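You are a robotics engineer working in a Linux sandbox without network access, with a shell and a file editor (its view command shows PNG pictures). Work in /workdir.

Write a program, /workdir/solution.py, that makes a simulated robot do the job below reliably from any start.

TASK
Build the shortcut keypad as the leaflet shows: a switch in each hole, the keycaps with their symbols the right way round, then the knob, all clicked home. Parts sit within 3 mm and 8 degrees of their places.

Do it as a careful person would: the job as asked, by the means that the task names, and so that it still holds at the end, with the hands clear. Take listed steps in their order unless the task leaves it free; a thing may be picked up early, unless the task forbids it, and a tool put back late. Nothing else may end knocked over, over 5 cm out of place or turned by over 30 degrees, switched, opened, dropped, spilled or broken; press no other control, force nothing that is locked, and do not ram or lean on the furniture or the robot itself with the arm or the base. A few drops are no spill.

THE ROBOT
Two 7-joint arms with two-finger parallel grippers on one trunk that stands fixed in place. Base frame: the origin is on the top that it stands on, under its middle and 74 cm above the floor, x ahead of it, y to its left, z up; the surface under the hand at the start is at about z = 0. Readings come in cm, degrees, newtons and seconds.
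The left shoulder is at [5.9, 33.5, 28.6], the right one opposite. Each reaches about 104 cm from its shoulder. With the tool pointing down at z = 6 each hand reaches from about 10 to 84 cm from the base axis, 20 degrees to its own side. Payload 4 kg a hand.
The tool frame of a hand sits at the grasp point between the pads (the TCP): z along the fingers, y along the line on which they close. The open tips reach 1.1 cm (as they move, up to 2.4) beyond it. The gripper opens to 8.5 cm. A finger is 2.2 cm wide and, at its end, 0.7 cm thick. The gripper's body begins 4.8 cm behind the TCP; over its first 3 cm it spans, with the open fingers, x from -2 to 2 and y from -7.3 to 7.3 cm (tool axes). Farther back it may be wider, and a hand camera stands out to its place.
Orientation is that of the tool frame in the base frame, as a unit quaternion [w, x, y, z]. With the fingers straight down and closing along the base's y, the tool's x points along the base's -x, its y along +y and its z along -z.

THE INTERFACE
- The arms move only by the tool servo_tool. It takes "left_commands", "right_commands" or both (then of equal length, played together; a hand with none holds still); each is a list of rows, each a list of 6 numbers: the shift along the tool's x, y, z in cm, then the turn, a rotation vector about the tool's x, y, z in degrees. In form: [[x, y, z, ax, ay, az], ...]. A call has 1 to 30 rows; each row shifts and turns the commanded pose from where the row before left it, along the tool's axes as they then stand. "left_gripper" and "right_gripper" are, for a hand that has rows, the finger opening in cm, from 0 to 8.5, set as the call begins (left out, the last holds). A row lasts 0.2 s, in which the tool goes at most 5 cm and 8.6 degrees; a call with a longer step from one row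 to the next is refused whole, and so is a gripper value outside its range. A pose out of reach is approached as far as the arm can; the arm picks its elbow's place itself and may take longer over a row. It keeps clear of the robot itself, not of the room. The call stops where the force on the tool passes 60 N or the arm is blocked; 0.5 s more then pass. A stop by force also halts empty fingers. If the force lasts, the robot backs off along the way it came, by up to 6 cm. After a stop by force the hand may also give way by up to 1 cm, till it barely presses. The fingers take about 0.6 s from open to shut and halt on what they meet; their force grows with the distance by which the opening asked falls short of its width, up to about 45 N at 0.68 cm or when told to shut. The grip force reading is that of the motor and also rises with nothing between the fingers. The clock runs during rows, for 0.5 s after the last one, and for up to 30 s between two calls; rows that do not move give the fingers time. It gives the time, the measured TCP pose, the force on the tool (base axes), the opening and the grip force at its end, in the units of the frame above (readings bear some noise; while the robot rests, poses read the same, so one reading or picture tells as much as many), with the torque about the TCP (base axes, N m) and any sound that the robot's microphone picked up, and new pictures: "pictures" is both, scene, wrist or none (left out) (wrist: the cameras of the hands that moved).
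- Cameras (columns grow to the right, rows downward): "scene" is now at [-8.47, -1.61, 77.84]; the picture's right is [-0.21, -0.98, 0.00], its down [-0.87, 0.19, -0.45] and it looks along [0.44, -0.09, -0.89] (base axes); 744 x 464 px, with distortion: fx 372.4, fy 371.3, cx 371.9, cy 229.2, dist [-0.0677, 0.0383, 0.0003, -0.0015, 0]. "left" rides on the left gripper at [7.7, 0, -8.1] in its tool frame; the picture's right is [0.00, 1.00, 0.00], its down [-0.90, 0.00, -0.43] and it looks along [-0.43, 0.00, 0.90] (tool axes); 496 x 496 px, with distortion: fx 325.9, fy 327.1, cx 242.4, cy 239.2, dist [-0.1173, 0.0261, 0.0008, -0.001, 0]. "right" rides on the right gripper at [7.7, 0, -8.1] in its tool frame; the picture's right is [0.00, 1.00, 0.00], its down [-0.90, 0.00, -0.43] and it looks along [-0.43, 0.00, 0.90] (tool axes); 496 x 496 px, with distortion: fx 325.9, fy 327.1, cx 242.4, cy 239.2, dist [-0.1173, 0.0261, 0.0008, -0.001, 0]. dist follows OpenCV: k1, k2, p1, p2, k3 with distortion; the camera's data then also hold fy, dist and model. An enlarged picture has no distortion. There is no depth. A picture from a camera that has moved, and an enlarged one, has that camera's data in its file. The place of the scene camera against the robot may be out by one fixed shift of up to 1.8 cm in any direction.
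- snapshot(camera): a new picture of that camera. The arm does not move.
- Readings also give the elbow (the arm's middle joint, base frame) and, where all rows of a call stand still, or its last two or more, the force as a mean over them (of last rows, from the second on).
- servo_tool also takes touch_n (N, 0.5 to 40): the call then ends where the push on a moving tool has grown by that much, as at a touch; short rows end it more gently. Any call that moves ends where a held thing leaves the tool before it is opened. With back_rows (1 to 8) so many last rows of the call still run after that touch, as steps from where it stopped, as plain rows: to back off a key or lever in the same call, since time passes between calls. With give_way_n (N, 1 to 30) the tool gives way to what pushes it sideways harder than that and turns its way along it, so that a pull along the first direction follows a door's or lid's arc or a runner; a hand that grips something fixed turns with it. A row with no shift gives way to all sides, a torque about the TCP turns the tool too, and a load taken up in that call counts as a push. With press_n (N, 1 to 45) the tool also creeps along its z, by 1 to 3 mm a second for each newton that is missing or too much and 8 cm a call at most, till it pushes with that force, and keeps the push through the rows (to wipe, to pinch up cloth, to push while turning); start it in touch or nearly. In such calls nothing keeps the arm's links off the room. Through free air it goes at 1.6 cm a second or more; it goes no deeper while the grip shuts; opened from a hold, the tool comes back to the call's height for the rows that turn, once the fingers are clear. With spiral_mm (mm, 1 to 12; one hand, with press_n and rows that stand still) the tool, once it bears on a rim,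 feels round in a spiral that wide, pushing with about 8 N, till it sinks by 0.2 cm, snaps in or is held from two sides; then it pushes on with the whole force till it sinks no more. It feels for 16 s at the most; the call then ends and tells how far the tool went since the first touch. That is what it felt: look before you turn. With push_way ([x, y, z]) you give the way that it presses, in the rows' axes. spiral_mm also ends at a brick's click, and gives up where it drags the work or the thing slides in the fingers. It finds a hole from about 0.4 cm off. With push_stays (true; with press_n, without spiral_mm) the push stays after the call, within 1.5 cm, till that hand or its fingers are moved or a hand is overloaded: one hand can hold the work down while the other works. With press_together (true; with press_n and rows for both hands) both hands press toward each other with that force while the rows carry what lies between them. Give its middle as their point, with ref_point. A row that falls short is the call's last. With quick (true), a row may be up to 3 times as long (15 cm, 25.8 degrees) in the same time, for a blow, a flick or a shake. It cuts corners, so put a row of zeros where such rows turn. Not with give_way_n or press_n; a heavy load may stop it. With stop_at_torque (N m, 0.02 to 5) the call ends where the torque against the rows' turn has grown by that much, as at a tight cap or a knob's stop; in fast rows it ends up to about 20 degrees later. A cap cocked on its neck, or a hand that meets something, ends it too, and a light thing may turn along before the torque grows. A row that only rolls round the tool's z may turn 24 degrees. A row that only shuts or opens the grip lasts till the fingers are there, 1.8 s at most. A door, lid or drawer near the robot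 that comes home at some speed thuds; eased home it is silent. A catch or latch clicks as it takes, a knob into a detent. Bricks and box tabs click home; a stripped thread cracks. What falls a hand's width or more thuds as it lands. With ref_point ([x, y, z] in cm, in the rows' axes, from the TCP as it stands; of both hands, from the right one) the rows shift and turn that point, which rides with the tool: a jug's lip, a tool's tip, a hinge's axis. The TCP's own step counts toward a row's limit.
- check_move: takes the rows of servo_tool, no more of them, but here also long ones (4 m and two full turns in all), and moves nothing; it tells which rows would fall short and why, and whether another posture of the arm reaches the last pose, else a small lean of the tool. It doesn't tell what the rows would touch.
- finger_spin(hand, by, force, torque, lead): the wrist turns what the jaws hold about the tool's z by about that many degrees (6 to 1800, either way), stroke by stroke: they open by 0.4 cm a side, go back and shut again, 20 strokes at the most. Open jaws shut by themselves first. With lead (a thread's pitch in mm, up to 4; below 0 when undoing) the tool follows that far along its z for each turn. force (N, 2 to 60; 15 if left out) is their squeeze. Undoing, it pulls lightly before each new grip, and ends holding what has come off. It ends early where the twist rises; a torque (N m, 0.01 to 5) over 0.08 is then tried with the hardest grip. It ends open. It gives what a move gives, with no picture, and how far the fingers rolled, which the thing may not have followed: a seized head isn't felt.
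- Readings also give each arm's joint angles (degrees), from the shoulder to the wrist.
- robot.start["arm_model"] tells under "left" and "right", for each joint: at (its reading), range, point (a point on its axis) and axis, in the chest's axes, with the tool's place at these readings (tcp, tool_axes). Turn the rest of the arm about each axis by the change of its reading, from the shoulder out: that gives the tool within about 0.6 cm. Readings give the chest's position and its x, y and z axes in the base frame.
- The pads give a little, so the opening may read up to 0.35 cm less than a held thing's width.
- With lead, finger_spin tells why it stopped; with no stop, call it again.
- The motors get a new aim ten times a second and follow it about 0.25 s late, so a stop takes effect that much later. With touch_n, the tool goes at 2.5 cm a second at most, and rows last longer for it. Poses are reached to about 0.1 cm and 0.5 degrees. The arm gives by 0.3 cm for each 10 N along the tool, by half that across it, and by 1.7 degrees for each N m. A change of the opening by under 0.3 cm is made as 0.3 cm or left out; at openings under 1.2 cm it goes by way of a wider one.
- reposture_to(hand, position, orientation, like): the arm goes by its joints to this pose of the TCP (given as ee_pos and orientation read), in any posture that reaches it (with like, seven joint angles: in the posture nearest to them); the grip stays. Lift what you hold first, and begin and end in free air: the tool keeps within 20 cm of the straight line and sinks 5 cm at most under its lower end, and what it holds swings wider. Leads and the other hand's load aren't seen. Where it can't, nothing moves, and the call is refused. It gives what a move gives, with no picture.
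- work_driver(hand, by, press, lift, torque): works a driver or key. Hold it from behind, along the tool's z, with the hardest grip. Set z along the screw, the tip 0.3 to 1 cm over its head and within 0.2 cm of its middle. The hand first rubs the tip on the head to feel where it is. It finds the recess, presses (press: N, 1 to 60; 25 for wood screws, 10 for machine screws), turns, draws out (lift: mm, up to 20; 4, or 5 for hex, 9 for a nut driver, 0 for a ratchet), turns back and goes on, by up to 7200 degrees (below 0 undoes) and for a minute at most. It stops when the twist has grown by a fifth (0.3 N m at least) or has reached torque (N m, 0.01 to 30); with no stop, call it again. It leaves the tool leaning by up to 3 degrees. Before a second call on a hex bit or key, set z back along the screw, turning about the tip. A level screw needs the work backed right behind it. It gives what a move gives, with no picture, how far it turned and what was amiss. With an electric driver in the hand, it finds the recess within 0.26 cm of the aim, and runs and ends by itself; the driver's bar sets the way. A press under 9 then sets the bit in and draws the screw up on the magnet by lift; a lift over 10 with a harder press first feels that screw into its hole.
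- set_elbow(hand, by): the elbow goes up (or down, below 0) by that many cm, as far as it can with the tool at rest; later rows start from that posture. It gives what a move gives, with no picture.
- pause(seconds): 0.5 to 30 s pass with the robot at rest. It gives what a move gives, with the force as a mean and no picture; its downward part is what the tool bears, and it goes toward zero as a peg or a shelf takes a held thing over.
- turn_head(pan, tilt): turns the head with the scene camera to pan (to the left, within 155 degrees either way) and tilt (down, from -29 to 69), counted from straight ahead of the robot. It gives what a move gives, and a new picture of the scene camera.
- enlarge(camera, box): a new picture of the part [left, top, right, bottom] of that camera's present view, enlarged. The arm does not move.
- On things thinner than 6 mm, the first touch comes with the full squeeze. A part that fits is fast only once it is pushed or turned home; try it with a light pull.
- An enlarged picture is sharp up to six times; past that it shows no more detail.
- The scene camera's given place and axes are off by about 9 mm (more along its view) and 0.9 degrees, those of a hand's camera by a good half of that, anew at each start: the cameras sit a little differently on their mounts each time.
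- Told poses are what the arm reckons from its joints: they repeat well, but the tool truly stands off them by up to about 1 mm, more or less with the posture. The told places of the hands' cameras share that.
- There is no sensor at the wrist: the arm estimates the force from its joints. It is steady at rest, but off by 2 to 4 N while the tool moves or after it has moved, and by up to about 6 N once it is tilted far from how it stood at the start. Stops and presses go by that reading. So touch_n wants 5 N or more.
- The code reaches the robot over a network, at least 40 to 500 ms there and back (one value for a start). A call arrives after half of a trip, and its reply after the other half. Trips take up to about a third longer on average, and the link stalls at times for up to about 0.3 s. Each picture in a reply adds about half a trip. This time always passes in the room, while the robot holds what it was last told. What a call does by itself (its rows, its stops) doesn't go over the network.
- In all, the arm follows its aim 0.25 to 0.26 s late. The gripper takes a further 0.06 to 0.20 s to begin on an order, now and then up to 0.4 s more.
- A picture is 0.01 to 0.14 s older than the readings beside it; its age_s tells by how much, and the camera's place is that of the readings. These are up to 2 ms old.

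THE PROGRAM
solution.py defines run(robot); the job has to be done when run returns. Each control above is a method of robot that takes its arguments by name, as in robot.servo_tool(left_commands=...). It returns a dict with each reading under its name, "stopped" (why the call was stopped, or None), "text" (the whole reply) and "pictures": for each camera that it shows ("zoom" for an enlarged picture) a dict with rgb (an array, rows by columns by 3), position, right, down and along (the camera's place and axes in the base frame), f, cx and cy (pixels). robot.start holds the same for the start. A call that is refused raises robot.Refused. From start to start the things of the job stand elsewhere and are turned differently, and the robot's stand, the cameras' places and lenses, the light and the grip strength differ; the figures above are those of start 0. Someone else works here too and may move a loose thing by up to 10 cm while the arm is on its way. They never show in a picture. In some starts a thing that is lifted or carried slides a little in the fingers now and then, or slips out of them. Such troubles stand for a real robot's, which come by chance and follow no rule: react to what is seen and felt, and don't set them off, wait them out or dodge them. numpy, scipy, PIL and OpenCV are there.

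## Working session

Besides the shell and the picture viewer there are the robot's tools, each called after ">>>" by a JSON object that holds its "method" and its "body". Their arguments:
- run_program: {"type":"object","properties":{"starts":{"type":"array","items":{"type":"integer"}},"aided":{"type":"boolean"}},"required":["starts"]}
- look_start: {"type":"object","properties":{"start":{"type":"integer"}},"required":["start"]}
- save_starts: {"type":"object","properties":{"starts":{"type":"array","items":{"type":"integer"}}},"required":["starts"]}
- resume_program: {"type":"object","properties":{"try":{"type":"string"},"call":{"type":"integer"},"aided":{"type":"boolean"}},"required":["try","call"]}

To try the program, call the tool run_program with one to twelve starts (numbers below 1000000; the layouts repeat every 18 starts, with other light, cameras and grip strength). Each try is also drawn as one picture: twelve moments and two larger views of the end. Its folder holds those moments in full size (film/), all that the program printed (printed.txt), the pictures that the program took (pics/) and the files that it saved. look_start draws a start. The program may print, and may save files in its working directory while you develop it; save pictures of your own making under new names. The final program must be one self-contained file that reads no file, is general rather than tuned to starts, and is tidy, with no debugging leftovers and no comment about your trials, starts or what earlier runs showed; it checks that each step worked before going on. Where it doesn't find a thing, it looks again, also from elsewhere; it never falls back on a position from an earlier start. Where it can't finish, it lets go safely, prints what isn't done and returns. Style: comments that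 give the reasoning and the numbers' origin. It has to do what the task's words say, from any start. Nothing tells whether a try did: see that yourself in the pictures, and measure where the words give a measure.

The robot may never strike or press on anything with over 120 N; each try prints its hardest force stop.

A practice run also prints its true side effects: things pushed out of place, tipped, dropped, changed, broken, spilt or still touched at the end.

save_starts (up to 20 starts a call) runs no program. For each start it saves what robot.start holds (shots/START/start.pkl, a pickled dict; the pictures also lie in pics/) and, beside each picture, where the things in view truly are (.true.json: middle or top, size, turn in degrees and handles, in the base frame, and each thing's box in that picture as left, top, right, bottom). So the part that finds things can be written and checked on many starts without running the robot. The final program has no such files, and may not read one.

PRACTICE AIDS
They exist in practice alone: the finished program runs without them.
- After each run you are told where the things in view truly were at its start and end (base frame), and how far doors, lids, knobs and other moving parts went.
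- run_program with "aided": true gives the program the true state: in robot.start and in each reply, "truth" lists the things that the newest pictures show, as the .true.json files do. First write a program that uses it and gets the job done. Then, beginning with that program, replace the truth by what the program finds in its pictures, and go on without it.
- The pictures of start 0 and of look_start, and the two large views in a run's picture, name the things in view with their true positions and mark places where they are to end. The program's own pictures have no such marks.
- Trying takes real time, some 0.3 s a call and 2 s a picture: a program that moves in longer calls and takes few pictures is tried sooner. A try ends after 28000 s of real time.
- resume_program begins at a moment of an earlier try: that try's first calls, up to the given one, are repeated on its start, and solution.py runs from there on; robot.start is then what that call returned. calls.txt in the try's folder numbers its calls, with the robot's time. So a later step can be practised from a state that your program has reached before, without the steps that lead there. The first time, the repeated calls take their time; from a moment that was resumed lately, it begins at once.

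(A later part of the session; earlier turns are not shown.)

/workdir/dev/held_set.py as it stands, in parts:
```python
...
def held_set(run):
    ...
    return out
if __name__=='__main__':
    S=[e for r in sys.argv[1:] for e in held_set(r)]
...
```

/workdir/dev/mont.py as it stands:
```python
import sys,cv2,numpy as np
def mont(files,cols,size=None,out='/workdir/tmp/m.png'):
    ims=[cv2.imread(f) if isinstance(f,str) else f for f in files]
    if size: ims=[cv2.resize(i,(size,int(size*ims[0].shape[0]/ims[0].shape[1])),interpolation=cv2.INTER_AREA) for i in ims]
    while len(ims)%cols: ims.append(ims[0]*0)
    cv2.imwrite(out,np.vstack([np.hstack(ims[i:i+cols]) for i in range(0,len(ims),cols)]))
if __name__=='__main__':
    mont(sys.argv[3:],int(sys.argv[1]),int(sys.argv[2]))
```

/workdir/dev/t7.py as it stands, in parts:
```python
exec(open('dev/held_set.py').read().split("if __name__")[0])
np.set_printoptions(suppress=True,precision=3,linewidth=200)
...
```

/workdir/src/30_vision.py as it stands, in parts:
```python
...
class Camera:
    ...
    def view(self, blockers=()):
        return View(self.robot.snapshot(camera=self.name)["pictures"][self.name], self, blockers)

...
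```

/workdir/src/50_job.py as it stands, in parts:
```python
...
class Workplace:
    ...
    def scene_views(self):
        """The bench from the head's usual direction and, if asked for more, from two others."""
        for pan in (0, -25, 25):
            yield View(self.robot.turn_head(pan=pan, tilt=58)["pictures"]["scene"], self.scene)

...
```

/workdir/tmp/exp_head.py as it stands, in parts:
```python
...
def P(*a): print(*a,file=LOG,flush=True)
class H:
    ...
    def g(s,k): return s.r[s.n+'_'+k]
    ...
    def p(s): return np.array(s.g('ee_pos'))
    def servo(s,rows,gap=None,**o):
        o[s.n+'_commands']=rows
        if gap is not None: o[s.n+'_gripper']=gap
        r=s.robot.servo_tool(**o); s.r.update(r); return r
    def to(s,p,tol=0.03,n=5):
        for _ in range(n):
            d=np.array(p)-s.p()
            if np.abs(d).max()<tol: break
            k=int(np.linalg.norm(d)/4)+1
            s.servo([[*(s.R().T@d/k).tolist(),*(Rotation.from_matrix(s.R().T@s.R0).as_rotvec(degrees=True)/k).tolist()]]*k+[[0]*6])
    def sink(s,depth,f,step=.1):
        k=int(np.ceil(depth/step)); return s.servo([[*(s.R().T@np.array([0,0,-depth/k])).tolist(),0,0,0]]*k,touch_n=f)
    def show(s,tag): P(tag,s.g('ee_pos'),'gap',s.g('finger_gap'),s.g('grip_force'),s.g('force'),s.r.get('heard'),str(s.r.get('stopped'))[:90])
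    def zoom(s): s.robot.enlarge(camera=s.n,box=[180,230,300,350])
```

```bash
cd /workdir && cat > dev/callof.py <<'EOF'
exec(open('dev/held_set.py').read().split("if __name__")[0])
run=sys.argv[1]; S=held_set(run)
pics=sorted([f for f in glob.glob(run+'/pics/*.json') if '/000_' not in f and 'true' not in f],key=lambda f:int(os.path.basename(f).split('_')[0]))
calls=[l.split() for l in open(run+'/calls.txt') if l.split()[0].isdigit()]
pc=[int(c[0]) for c in calls if c[-1] in('snapshot','enlarge','turn_head')]
for e in S:
    if e['kind'].name.startswith(sys.argv[2]):
        n=pc[pics.index(e['path']+'.json')]; print(e['kind'].name,e['hand'],n,[(c[0],c[1],c[-1][:5]) for c in calls if n<=int(c[0])<n+9])
EOF
python dev/callof.py runs/014_start1 red; sed -n '/=== step 9/,/=== step 10/p' runs/014_start1/log.txt | sed -n '/held/,$p' | cut -c1-110;  python dev/callof.py runs/014_start2 knob; sed -n '/=== step 18/,$p' runs/014_start2/log.txt | sed -n '/held/,/pressed/p' | cut -c1-110
```

```text
red keycap right 311 [('311', '377.0', 'enlar'), ('312', '377.1', 'snaps'), ('313', '378.2', 'servo'), ('314', '379.5', 'servo'), ('315', '380.5', 'servo'), ('316', '381.5', 'servo'), ('317', '382.4', 'servo'), ('318', '383.4', 'servo'), ('319', '384.4', 'servo')]
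  387    held [-0.073  0.094  2.424] [-90.1   0.3  -0.1] moved [-0.01  0.11  0.05] 0.87 1.81
  387    keypad fit (43.62 -5.37 1.59 | -2.2 -0.0 0.0) 0.89 0.73
  390~    sink 10 5.25 [0.2, -0.9, 2.4] None None
  390~    settle [ 0.05 -0.01  0.57] [-0.1  0.1  0.4]
  391~    settle [-0.05  0.01  0.6 ] [-0.1  0.1  0.3]
  392~    settle [ 0.09 -0.01  0.61] [-0.1  0.1  0.4]
  394~    settle [-0.06 -0.02  0.61] [-0.1  0.1  0.4]
  395~    settle [-0.05 -0.02  0.61] [-0.1  0.1  0.4]
  396    hover [ 0.07  0.01 -0.59] [-0.1  0.1  0.4]
  400~    sink 7 4.82 [-0.5, -0.9, 2.8] None stopped in row 9 (right hand): the force on the tool changed by a
  400    touch [ 0.05 -0.   -0.14] [-0.1  0.1  0.4] [-0.5, -0.9, 2.8]
  406~    sink 20 4.5 [-1.0, -1.5, 2.7] snap stopped in row 14 (right hand): the force on the tool changed by 
  406    pressed True [0.04 0.08 0.18] [-1.0, -1.5, 2.7] 1.81
  409    keypad fit (43.65 -5.35 1.60 | -2.2 -0.0 0.0) 1.0 0.66
  409    home? red keycap [-0.02  0.    0.  ] -0.2 (1.0, 1.0, [0.98])
  409  === step 10 green keycap
knob right 694 [('694', '985.8', 'enlar'), ('695', '986.2', 'snaps'), ('696', '987.5', 'servo'), ('697', '988.9', 'servo'), ('698', '992.3', 'servo'), ('699', '997.7', 'servo'), ('700', '1002.1', 'servo'), ('701', '1007.5', 'servo'), ('702', '1009.1', 'servo')]
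 1031    held [-0.019 -0.037  2.747] [179.9  -0.1  -0.1] moved [-0.02 -0.03  0.01] 0.89 1.99
 1031    keypad fit (49.70 -8.12 1.60 | 5.9 -0.0 0.0) 0.79 0.56
 1034~    sink 10 5.9 [1.8, 2.7, -0.2] None None
 1034~    settle [-0.01  0.01  1.25] [-0.1  0.2  0.1]
 1034    hover [-0.01 -0.01 -1.25] [-0.1  0.2  0.1]
 1039~    sink 7 4.78 [-1.5, 1.1, 1.3] None stopped in row 14 (right hand): the force on the tool changed by a
 1039    touch [-0.01 -0.   -0.13] [-0.1  0.2  0.1] [-1.5, 1.1, 1.3]
 1048~    sink 20 3.97 [0.4, 2.1, -1.2] None stopped in row 23 (right hand): the force on the tool changed by 
 1056~    sink 30 3.98 [2.9, 0.0, -0.4] None stopped in row 18 (right hand): the force on the tool changed by 
 1066~    sink 40 3.97 [0.7, 0.7, 2.0] None stopped in row 23 (right hand): the force on the tool changed by a
 1066    pressed False [-0.02 -0.03  0.68] [0.7, 0.7, 2.0] 1.93
```

```bash
cd /workdir && cat tmp/exp_head.py - > solution.py <<'EOF'
def run(robot):
    h=H(robot,'right'); p0=h.p(); h.show('start'); h.zoom()
    for off in [(.1,0),(-.14,0),(0,.15),(-.2,.1),(.2,-.2),(0,0)]:
        h.to(p0+[*off,0],tol=.05,n=3); P('offset',off,(h.p()-p0).round(2))
        h.sink(1.4,7); P('  touch',(h.p()-p0).round(2),h.g('force'))
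        if h.p()[2]-p0[2]>-.35:
            t=h.r['t']; r=h.servo([[0]*6]*3,press_n=8,spiral_mm=4); P('  spiral',(h.p()-p0).round(2),h.g('force'),round(r['t']-t,1),r['text'][:260].replace('\n',' '))
        h.zoom()
        if off!=(0,0): h.to(h.p()+[0,0,.7],n=1)
    h.servo([[0]*6]*3,2.45); h.to(h.p()+[0,0,2.2],n=1); h.servo([[0]*6]*3,0.0); h.zoom()
    r=h.sink(1.6,7); P('top',(h.p()-p0).round(2),h.g('force'),r.get('heard'))
    for f in (20,30,40):
        r=h.sink(2.4,f); P('press',f,(h.p()-p0).round(2),h.g('force'),r.get('heard'),h.g('finger_gap'),r['text'][:200].replace('\n',' '))
    h.to(h.p()+[0,0,4],n=1); h.zoom()
EOF
```

```text
(no output)
```

>>> {"method": "resume_program", "body": {"try": "014_start1", "call": 314}}

```text
start 1: the program ran to its end; ended at 435 s after 41 calls; force stops 0; side effects: none; picture: runs/015_start1/film.png
truly, at the start (base frame, cm): shortcut keypad middle [43.5, -5.2, 1.5], turned -3.0 degrees; key mechanism middle [43.6, 5.7, 0.8], turned 117.0 degrees; key mechanism middle [44.2, -23.0, 0.8], turned -117.0 degrees; key mechanism middle [38.3, -12.7, 0.8], turned -179.0 degrees; key mechanism middle [53.3, -12.6, 0.8], turned -47.0 degrees; key mechanism middle [17.1, -10.0, 0.8], turned 138.0 degrees; key mechanism middle [26.7, 0.4, 0.8], turned 43.0 degrees; key mechanism middle [15.5, 9.8, 0.8], turned -69.0 degrees; key mechanism middle [14.4, -15.2, 0.8], turned 44.0 degrees; key mechanism middle [38.3, 4.7, 0.8], turned 43.0 degrees; red keycap middle [67.0, -15.2, 0.6], turned -22.0 degrees; green keycap middle [76.7, -6.7, 0.6], turned 82.0 degrees; yellow keycap middle [67.7, 1.9, 0.6], turned -67.0 degrees; black keycap middle [53.8, -7.8, 0.6], turned 65.0 degrees; blue keycap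 middle [54.6, -2.9, 0.6], turned 77.0 degrees; white keycap middle [72.9, 12.8, 0.6], turned -94.0 degrees
truly, at the end (base frame, cm): shortcut keypad middle [43.5, -5.2, 1.5], turned -2.0 degrees; key mechanism middle [41.2, -3.4, 1.9], turned 88.0 degrees; key mechanism middle [43.6, -3.5, 1.9], turned -92.0 degrees; key mechanism middle [38.8, -3.3, 1.9], turned 177.0 degrees; key mechanism middle [46.0, -3.6, 1.9], turned -2.0 degrees; key mechanism middle [43.4, -6.9, 1.9], turned 178.0 degrees; key mechanism middle [38.6, -6.7, 1.9], turned 88.0 degrees; key mechanism middle [48.4, -3.7, 1.9], turned -92.0 degrees; key mechanism middle [45.8, -7.0, 1.9], turned 88.0 degrees; key mechanism middle [41.0, -6.8, 1.9], turned 88.0 degrees; red keycap middle [38.8, -3.3, 2.9], turned -3.0 degrees; green keycap middle [76.7, -6.7, 0.6], turned 82.0 degrees; yellow keycap middle [67.7, 1.9, 0.6], turned -67.0 degrees; black keycap middle [53.8, -7.8, 0.6], turned 65.0 degrees; blue keycap middle [54.6, -2.9, 0.6], turned 77.0 degrees; white keycap middle [72.9, 12.8, 0.6], turned -94.0 degrees
```

```bash
cd /workdir && cat runs/015_start1/log.txt; python dev/mont.py 5 300 $(ls -v runs/015_start1/pics/*zoom.png | tail -9)
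```

```text
start [39.02, -3.43, 5.29] gap 1.81 19.5 [0.2, -0.9, 2.4] None None
offset (0.1, 0) [0.1  0.02 0.  ]
  touch [ 0.1  -0.06 -0.21] [-0.3, -0.9, 2.3]
  spiral [ 0.04  0.01 -0.55] [-0.8, -1.1, 2.8] 2.8 t: 386.2 left_ee_pos: [44.97, 43.03, 38.0] left_orientation: [0.002, 1.0, -0.003, 0.001] left_force: [2.4, 0.7, -1.9] left_mean force: [2.43, 0.77, -1.88] left_wrist_torque: [-0.1, 0.27, 0.05] left_finger_gap: 3.04 left_grip_force: 0.0 left_joint angles: [-17.
offset (-0.14, 0) [-0.14 -0.03 -0.05]
  touch [-0.18  0.05 -0.51] [-1.5, -0.3, 1.7]
offset (0, 0.15) [-0.02  0.12 -0.01]
  touch [ 0.    0.19 -0.5 ] [-1.9, -0.9, 1.1]
offset (-0.2, 0.1) [-0.14  0.11 -0.11]
  touch [-0.15  0.15 -0.51] [-1.8, 0.1, 2.1]
offset (0.2, -0.2) [ 0.16 -0.16  0.  ]
  touch [ 0.18 -0.11 -0.5 ] [-0.8, -0.1, 1.3]
offset (0, 0) [ 0.05  0.   -0.02]
  touch [-0.02  0.09 -0.49] [-0.9, 0.0, 0.6]
top [0.   0.09 0.62] [-0.4, -0.3, 1.9] None
press 20 [0.03 0.13 0.62] [-0.6, -0.4, 2.3] None 0.0 t: 424.8 left_ee_pos: [44.97, 43.03, 38.0] left_orientation: [0.002, 1.0, -0.003, 0.001] left_force: [2.5, 0.6, -2.1] left_wrist_torque: [-0.08, 0.29, 0.05] left_finger_gap: 3.04 left_grip_force: 0.0 
press 30 [0.05 0.08 0.62] [-0.9, 0.1, 3.4] None 0.0 t: 428.6 left_ee_pos: [44.97, 43.03, 38.0] left_orientation: [0.002, 1.0, -0.003, 0.001] left_force: [2.0, 0.7, -1.8] left_wrist_torque: [-0.15, 0.22, 0.03] left_finger_gap: 3.04 left_grip_force: 0.1 
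press 40 [0.09 0.11 0.61] [0.1, -0.1, 4.8] None 0.0 t: 433.3 left_ee_pos: [44.96, 43.03, 38.0] left_orientation: [0.002, 1.0, -0.003, 0.001] left_force: [1.7, 0.5, -1.2] left_wrist_torque: [-0.09, 0.14, 0.03] left_finger_gap: 3.04 left_grip_force: 0.0 
```

View /workdir/tmp/m.png

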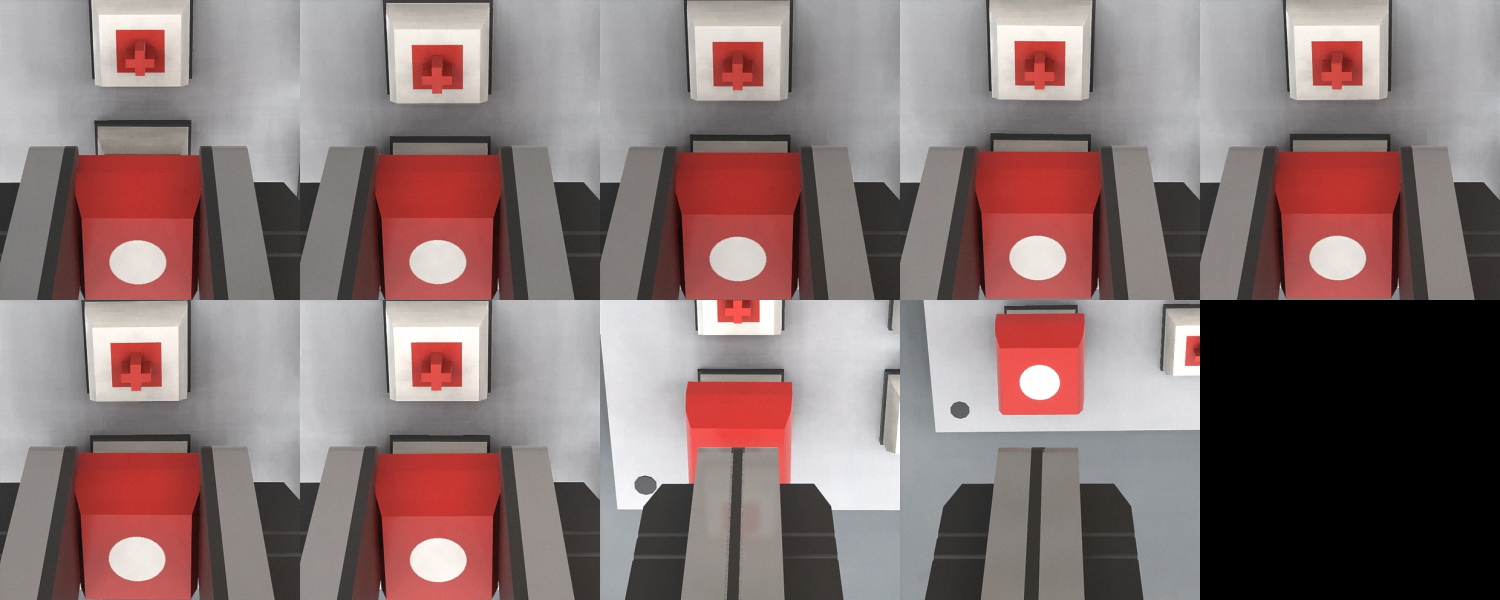

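```bash
cd /workdir && wc -l src/*.py && cat src/10_head.py src/20_shapes.py
```

```text
   91 src/10_head.py
  225 src/20_shapes.py
  494 src/30_vision.py
  196 src/40_arm.py
  251 src/50_job.py
  353 src/60_build.py
    7 src/90_run.py
 1617 total
"""Builds the shortcut keypad: nine switches, then nine keycaps, then the knob.

All things are known by their shape, so one small ray caster serves to recognise them, to
fit their edges to a picture and to keep the hands clear of them. The scene camera finds
things roughly; each hand's camera is calibrated on the keypad, and then measures every part
before it is gripped, and the held part and the keypad together before the two are joined.

Lengths are in cm, angles in degrees, forces in N. A pose is a 4 x 4 matrix, in the base frame
unless its name says otherwise.
"""
import copy
import functools
import itertools
from dataclasses import dataclass

import cv2
import numpy as np
from scipy.optimize import least_squares, linear_sum_assignment, minimize
from scipy.spatial.transform import Rotation


# ------------------------------------------------------------------------------------ poses

def frame(position=(0, 0, 0), yaw=0.0, pitch=0.0, roll=0.0):
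    """A pose that is turned about z by yaw, then about its own x by roll and y by pitch."""
    cz, cx, cy = np.cos(np.radians([yaw, roll, pitch]))
    sz, sx, sy = np.sin(np.radians([yaw, roll, pitch]))
    pose = np.eye(4)
    pose[:3, :3] = [[cz * cy - sz * sx * sy, -sz * cx, cz * sy + sz * sx * cy],
                    [sz * cy + cz * sx * sy, cz * cx, sz * sy - cz * sx * cy],
                    [-cx * sy, sx, cx * cy]]
    pose[:3, 3] = position
    return pose


def angles_of(pose):
    """The yaw, pitch and roll that frame() takes."""
    return np.degrees([np.arctan2(-pose[0, 1], pose[1, 1]), np.arctan2(-pose[2, 0], pose[2, 2]),
                       np.arcsin(np.clip(pose[2, 1], -1, 1))])


def yaw_of(pose):
    return angles_of(pose)[0]


def nudge(change):
    """The pose for six numbers: x, y, z, yaw, pitch, roll."""
    return frame(change[:3], *change[3:6])


def shifted(pose, shift):
    return frame(shift) @ pose


def raised(pose, by):
    return shifted(pose, (0, 0, by))


def inverse(pose):
    back = np.eye(4)
    back[:3, :3] = pose[:3, :3].T
    back[:3, 3] = -pose[:3, :3].T @ pose[:3, 3]
    return back


def apply(pose, points):
    return np.asarray(points, float) @ pose[:3, :3].T + pose[:3, 3]


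def unit(vectors):
    return vectors / (np.linalg.norm(vectors, axis=-1, keepdims=True) + 1e-12)


def wrap(angle, period=360.0):
    return (angle + period / 2) % period - period / 2


def apart(one, other):
    """The distance of two poses, as seen from above."""
    return float(np.linalg.norm(one[:2, 3] - other[:2, 3]))


def turn_between(one, other):
    """The rotation vector, in the axes of one, that turns it into the other."""
    return Rotation.from_matrix(one[:3, :3].T @ other[:3, :3]).as_rotvec(degrees=True)


def tilt_of(pose):
    return float(np.degrees(np.arccos(np.clip(pose[2, 2], -1, 1))))


# ----------------------------------------------------------------------------------- shapes

class Solid:
    """A convex solid of one colour, lofted through rings: (anticlockwise outline, height)."""

    def __init__(self, colour, *rings):
        self.colour = np.array(colour, float) * np.ones(3)
        loops = np.array([np.c_[outline, np.full(len(outline), z)] for outline, z in rings])
        onward = np.roll(loops, -1, axis=1)
        sides = unit(np.cross(onward[:-1] - loops[:-1], loops[1:] - loops[:-1])).reshape(-1, 3)
        self.normals = np.vstack([[0, 0, -1], [0, 0, 1], sides])
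        self.corners = loops.reshape(-1, 3)
        self.offsets = (self.corners @ self.normals.T).max(axis=0)
        around = np.stack([loops, onward], axis=2)
        upward = np.stack([loops[:-1], loops[1:]], axis=2)
        printed = rings[-1][1] - rings[0][1] < 0.02
        self.edges = around[-1] if printed else np.vstack([*around, *upward])

    def moved(self, shift):
        other = copy.copy(self)
        other.corners, other.edges = self.corners + shift, self.edges + shift
        other.offsets = self.offsets + self.normals @ shift
        return other

    def distance(self, points):
        """A lower bound of the distance of each point; below zero inside."""
        return (points @ self.normals.T - self.offsets).max(axis=-1)


def rectangle(x0, x1, y0, y1):
    (x0, x1), (y0, y1) = sorted((x0, x1)), sorted((y0, y1))
    return np.array([[x0, y0], [x1, y0], [x1, y1], [x0, y1]], float)


def oblong(half_x, half_y):
    return rectangle(-half_x, half_x, -half_y, half_y)


def square(half):
    return oblong(half, half)


def disc(radius, sides=24):
    angle = np.arange(sides) * 2 * np.pi / sides
    return radius * np.c_[np.cos(angle), np.sin(angle)]


def prism(colour, outline, bottom, top):
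    return Solid(colour, (outline, bottom), (outline, top))


def printed_on(colour, outline, height):
    return prism(colour, np.array(outline, float), height, height + 0.003)


def edge_points(shape, spacing, ends=False):
    """Points along all edges of a shape (a list of solids), and the edge's direction at each."""
    points, directions = [], []
    for start, end in np.vstack([solid.edges for solid in shape]):
        count = int(np.linalg.norm(end - start) / spacing + 0.5)
        at = np.linspace(0, 1, count + 2) if ends else (np.arange(count) + 0.5) / max(count, 1)
        points.append(start + at[:, None] * (end - start))
        directions.append(np.tile(unit(end - start), (len(at), 1)))
    return np.vstack(points), np.vstack(directions)


def cast(bodies, eye, targets):
    """What the rays from the eye through the targets meet first among bodies: (shape, pose).

    Gives for each ray the index of the body (-1 for none), its colour and normal there, and
    the distance as a share of that to the target.
    """
    rays = targets - eye
    nearness = np.zeros(len(rays))
    which = np.full(len(rays), -1)
    colour, normal = np.zeros((2, len(rays), 3))
    for index, (shape, pose) in enumerate(bodies):
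        origin = apply(inverse(pose), eye)
        local = (rays @ pose[:3, :3]).T
        for solid in shape:
            room = solid.offsets - solid.normals @ origin
            facing = np.flatnonzero(room < 0)
            if len(facing) in (0, len(room)):
                continue
            # One over the distance at which each ray crosses each face's plane.
            crossing = (solid.normals / (room[:, None] + 1e-12)) @ local
            entry = crossing[facing].min(axis=0)
            hit = np.flatnonzero(entry > np.maximum(crossing[room >= 0].max(axis=0), nearness))
            face = facing[crossing[facing][:, hit].argmin(axis=0)]
            nearness[hit], which[hit], colour[hit] = entry[hit], index, solid.colour
            normal[hit] = solid.normals[face] @ pose[:3, :3].T
    return which, colour, normal, 1 / np.maximum(nearness, 1e-6)


# ------------------------------------------------------------------------------- the things
# Sizes were measured in enlarged pictures from several sides, to about 0.01 cm. Colours are
# relative to the white of the symbols. Each part stands on z = 0 of its own frame.

WHITE, BLACK, STEM_RED = 0.97, 0.2, (0.78, 0.26, 0.25)
PLATE_GREY = np.array([0.73, 0.76, 0.78])


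@dataclass(eq=False)
class Kind:
    """A kind of part."""
    name: str
    shape: list
    symmetry: int       # in so many turns about its axis it looks the same
    width: float        # between the pads
    height: float
    grip: float         # height of the fingertips, so that the pads lie on its straight sides
    grip_range: tuple   # heights of the fingertips with which it can still be pushed home
    meets: float        # height of its foot over the plate where it meets its hole or post
    seat: float         # and where it is home
    rests: tuple        # other tilts at which it can lie on a flat top


def keycap(name, colour, symmetry, *symbol, ink=WHITE):
    """The symbol is drawn as it stands on the finished keypad, seen from above."""
    shape = [Solid(colour, (square(0.9), 0), (square(0.9), 0.4), (square(0.75), 1.245))]
    shape += [printed_on(ink, outline, 1.245) for outline in symbol]
    shape += [printed_on(0.6 * np.array(colour), square(0.25), -0.003)]
    return Kind(name + " keycap", shape, symmetry, width=1.8, height=1.25, grip=0.08,
                grip_range=(-0.4, 0.36), meets=1.03, seat=0.66, rests=(100, 180))


ARROW = (np.array([[-0.47, -0.025], [0.47, -0.025], [0, 0.49]]),
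         rectangle(-0.15, 0.15, -0.46, -0.02))
CAPS = [
    keycap("red", (0.73, 0.21, 0.20), 4, disc(0.4)),
    keycap("green", (0.26, 0.53, 0.30), 1, [[-0.305, -0.43], [0.44, 0], [-0.305, 0.43]]),
    keycap("yellow", (0.95, 0.82, 0.20), 2, rectangle(-0.34, -0.1, -0.39, 0.39),
           rectangle(0.1, 0.34, -0.39, 0.39), ink=BLACK),
    keycap("black", (BLACK,) * 3, 4, square(0.35)),
    keycap("blue", (0.21, 0.37, 0.68), 1, *ARROW),
    keycap("white", (WHITE,) * 3, 2, oblong(0.43, 0.122), ink=BLACK),
    keycap("orange", (0.91, 0.49, 0.20), 4, oblong(0.435, 0.125), oblong(0.125, 0.435)),
    keycap("purple", (0.41, 0.29, 0.59), 4, disc(0.49, 4)),
    keycap("teal", (0.21, 0.54, 0.56), 1, *[-outline for outline in ARROW]),
]
# The pads' flat faces begin 0.12 cm above the fingertips. A switch is gripped between its
# flange and its sloping top, from which a hard grip would squeeze it out.
SWITCH = Kind("switch", [
    Solid(0.24, (square(0.63), 0), (square(0.7), 0.08), (square(0.7), 0.5)),
    prism(0.24, square(0.78), 0.5, 0.59),
    Solid(WHITE, (square(0.724), 0.59), (square(0.724), 0.88), (square(0.594), 1.163)),
    printed_on(STEM_RED, square(0.354), 1.163),
    prism(STEM_RED, oblong(0.204, 0.069), 1.163, 1.534),
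    prism(STEM_RED, oblong(0.069, 0.204), 1.163, 1.534),
], 4, width=1.45, height=1.53, grip=0.58, grip_range=(0.2, 0.86), meets=0.0, seat=-0.5,
    rests=(79, 99, 137, 180))
KNOB = Kind("knob", [
    Solid(BLACK, (disc(1.0), 0), (disc(1.0), 1.6), (disc(0.9), 1.7)),
    printed_on((0.77, 0.81, 0.83), disc(0.8), 1.7),
    printed_on(0.1, disc(0.31, 12), -0.003),
], 360, width=2.0, height=1.7, grip=0.45, grip_range=(-0.1, 1.1), meets=1.3, seat=0.3,
    rests=(90, 180))
KINDS = [SWITCH, *CAPS, KNOB]

# The keypad's frame lies in the middle of its plate, x to the right and y up as in the
# leaflet's view "from above", which has the row of five on top and the knob below right.
PLATE_HEIGHT = 1.6
PLATE_HALF = (7.2, 4.2)
HOLES = [(2.4 * column, 1.7) for column in range(-2, 3)]
HOLES += [(2.4 * column, -1.7) for column in range(-2, 2)]
SHAFT = (5.3, -1.7)
SCREWS = square(1) * (6.6, 3.6)
PLATE = [prism(0.3, oblong(*PLATE_HALF), -PLATE_HEIGHT, -0.003),
         printed_on(PLATE_GREY, oblong(*PLATE_HALF), -0.003),
         *[printed_on(0.28, disc(0.215, 12) + screw, 0) for screw in SCREWS]]
PLATE_FITTINGS = [*[printed_on((0.18, 0.31, 0.25), square(0.75) + hole, 0) for hole in HOLES],
                  prism(0.7, disc(0.55, 6) + SHAFT, 0, 0.3),
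                  prism(0.7, disc(0.3, 12) + SHAFT, 0.3, 1.3)]
# The leaflet's steps in their order: the switches of the row of five and of the row of four,
# the keycaps in reading order, the knob.
STEPS = [(SWITCH, hole) for hole in HOLES] + list(zip(CAPS, HOLES)) + [(KNOB, SHAFT)]

# The leaflet, an A3 sheet, leans back on its stand. Its frame lies in the middle of its lower
# edge, x along that edge and y up the sheet.
SHEET_WIDTH, SHEET_HEIGHT, SHEET_LEAN = 42.0, 29.7, 30.0


def leaflet_print():
    """The leaflet's light and dark in cells of 0.25 cm: title, numbers and ten drawings."""
    marks = [(1.0, 12.3, 0.5, 2.6, 0.55)]
    spans = [(8.9, 13.1)] * 4 + [(9.5, 15.9)] + [(20.8, 28.4)] * 3 + [(21.0, 25.4)] * 2
    greys = [0.45, 0.75, 0.75, 0.75, 0.72, 0.72, 0.7, 0.7, 0.5, 0.5]
    for panel, (span, grey) in enumerate(zip(spans, greys)):
        left, top = 0.7 + 8.15 * (panel % 5), 3.0 + 13.3 * (panel // 5)
        marks.append((left + 0.4, left + 7.7, *span, grey))
        if panel < 8:
            marks.append((left, left + 1.4, top, top + 2.4, 0.4))
            marks.append((left + 4.8, left + 7.7, top, top + 2.4, 0.7))
    sheet = np.ones((int(4 * SHEET_HEIGHT), int(4 * SHEET_WIDTH)), np.float32)
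    for *box, grey in marks:
        left, right, top, bottom = (round(4 * value) for value in box)
        sheet[top:bottom, left:right] = grey
    return sheet


def fingertip(gap):
    """How far the tips reach beyond the TCP at an opening; found by touching the bench."""
    return float(np.interp(gap, (0, 2.0, 2.6, 3.5, 6.0, 8.5), (2.34, 2.34, 2.32, 2.24, 1.85, 1.1)))


def finger_shape(gap):
    """Pads, finger joints and links in the tool frame, as the hand's camera shows them."""
    tip, shape = fingertip(gap), []
    for side in (-1, 1):
        def ring(half_x, inner, outer, z):
            return rectangle(-half_x, half_x, side * inner, side * outer), z
        pad = gap / 2 + 0.02
        shape += [prism(BLACK, ring(1.12, pad, pad + 0.75, 0)[0], tip - 3.9, tip),
                  Solid(BLACK, ring(0.8, pad + 0.1, pad + 2.3, tip - 3.9),
                        ring(0.8, pad + 0.1, pad + 1.4, tip - 1.2)),
                  Solid(BLACK, ring(2.0, 0.3, 7.3, -8.0), ring(2.0, pad * 0.5, pad + 4.6, -4.0),
                        ring(2.0, pad, pad + 2.9, tip - 3.6))]
    return shape


# The gripper's body, the wrist and the camera, in the tool frame. The wrist is 9.2 cm thick.
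WRIST_SHAPE = [prism(WHITE, disc(4.7, 12), -36, -8), prism(BLACK, oblong(3.0, 4.3), -8, -4.8),
               prism(WHITE, rectangle(0, 9.7, -4.6, 4.6), -18, -7.2)]
```

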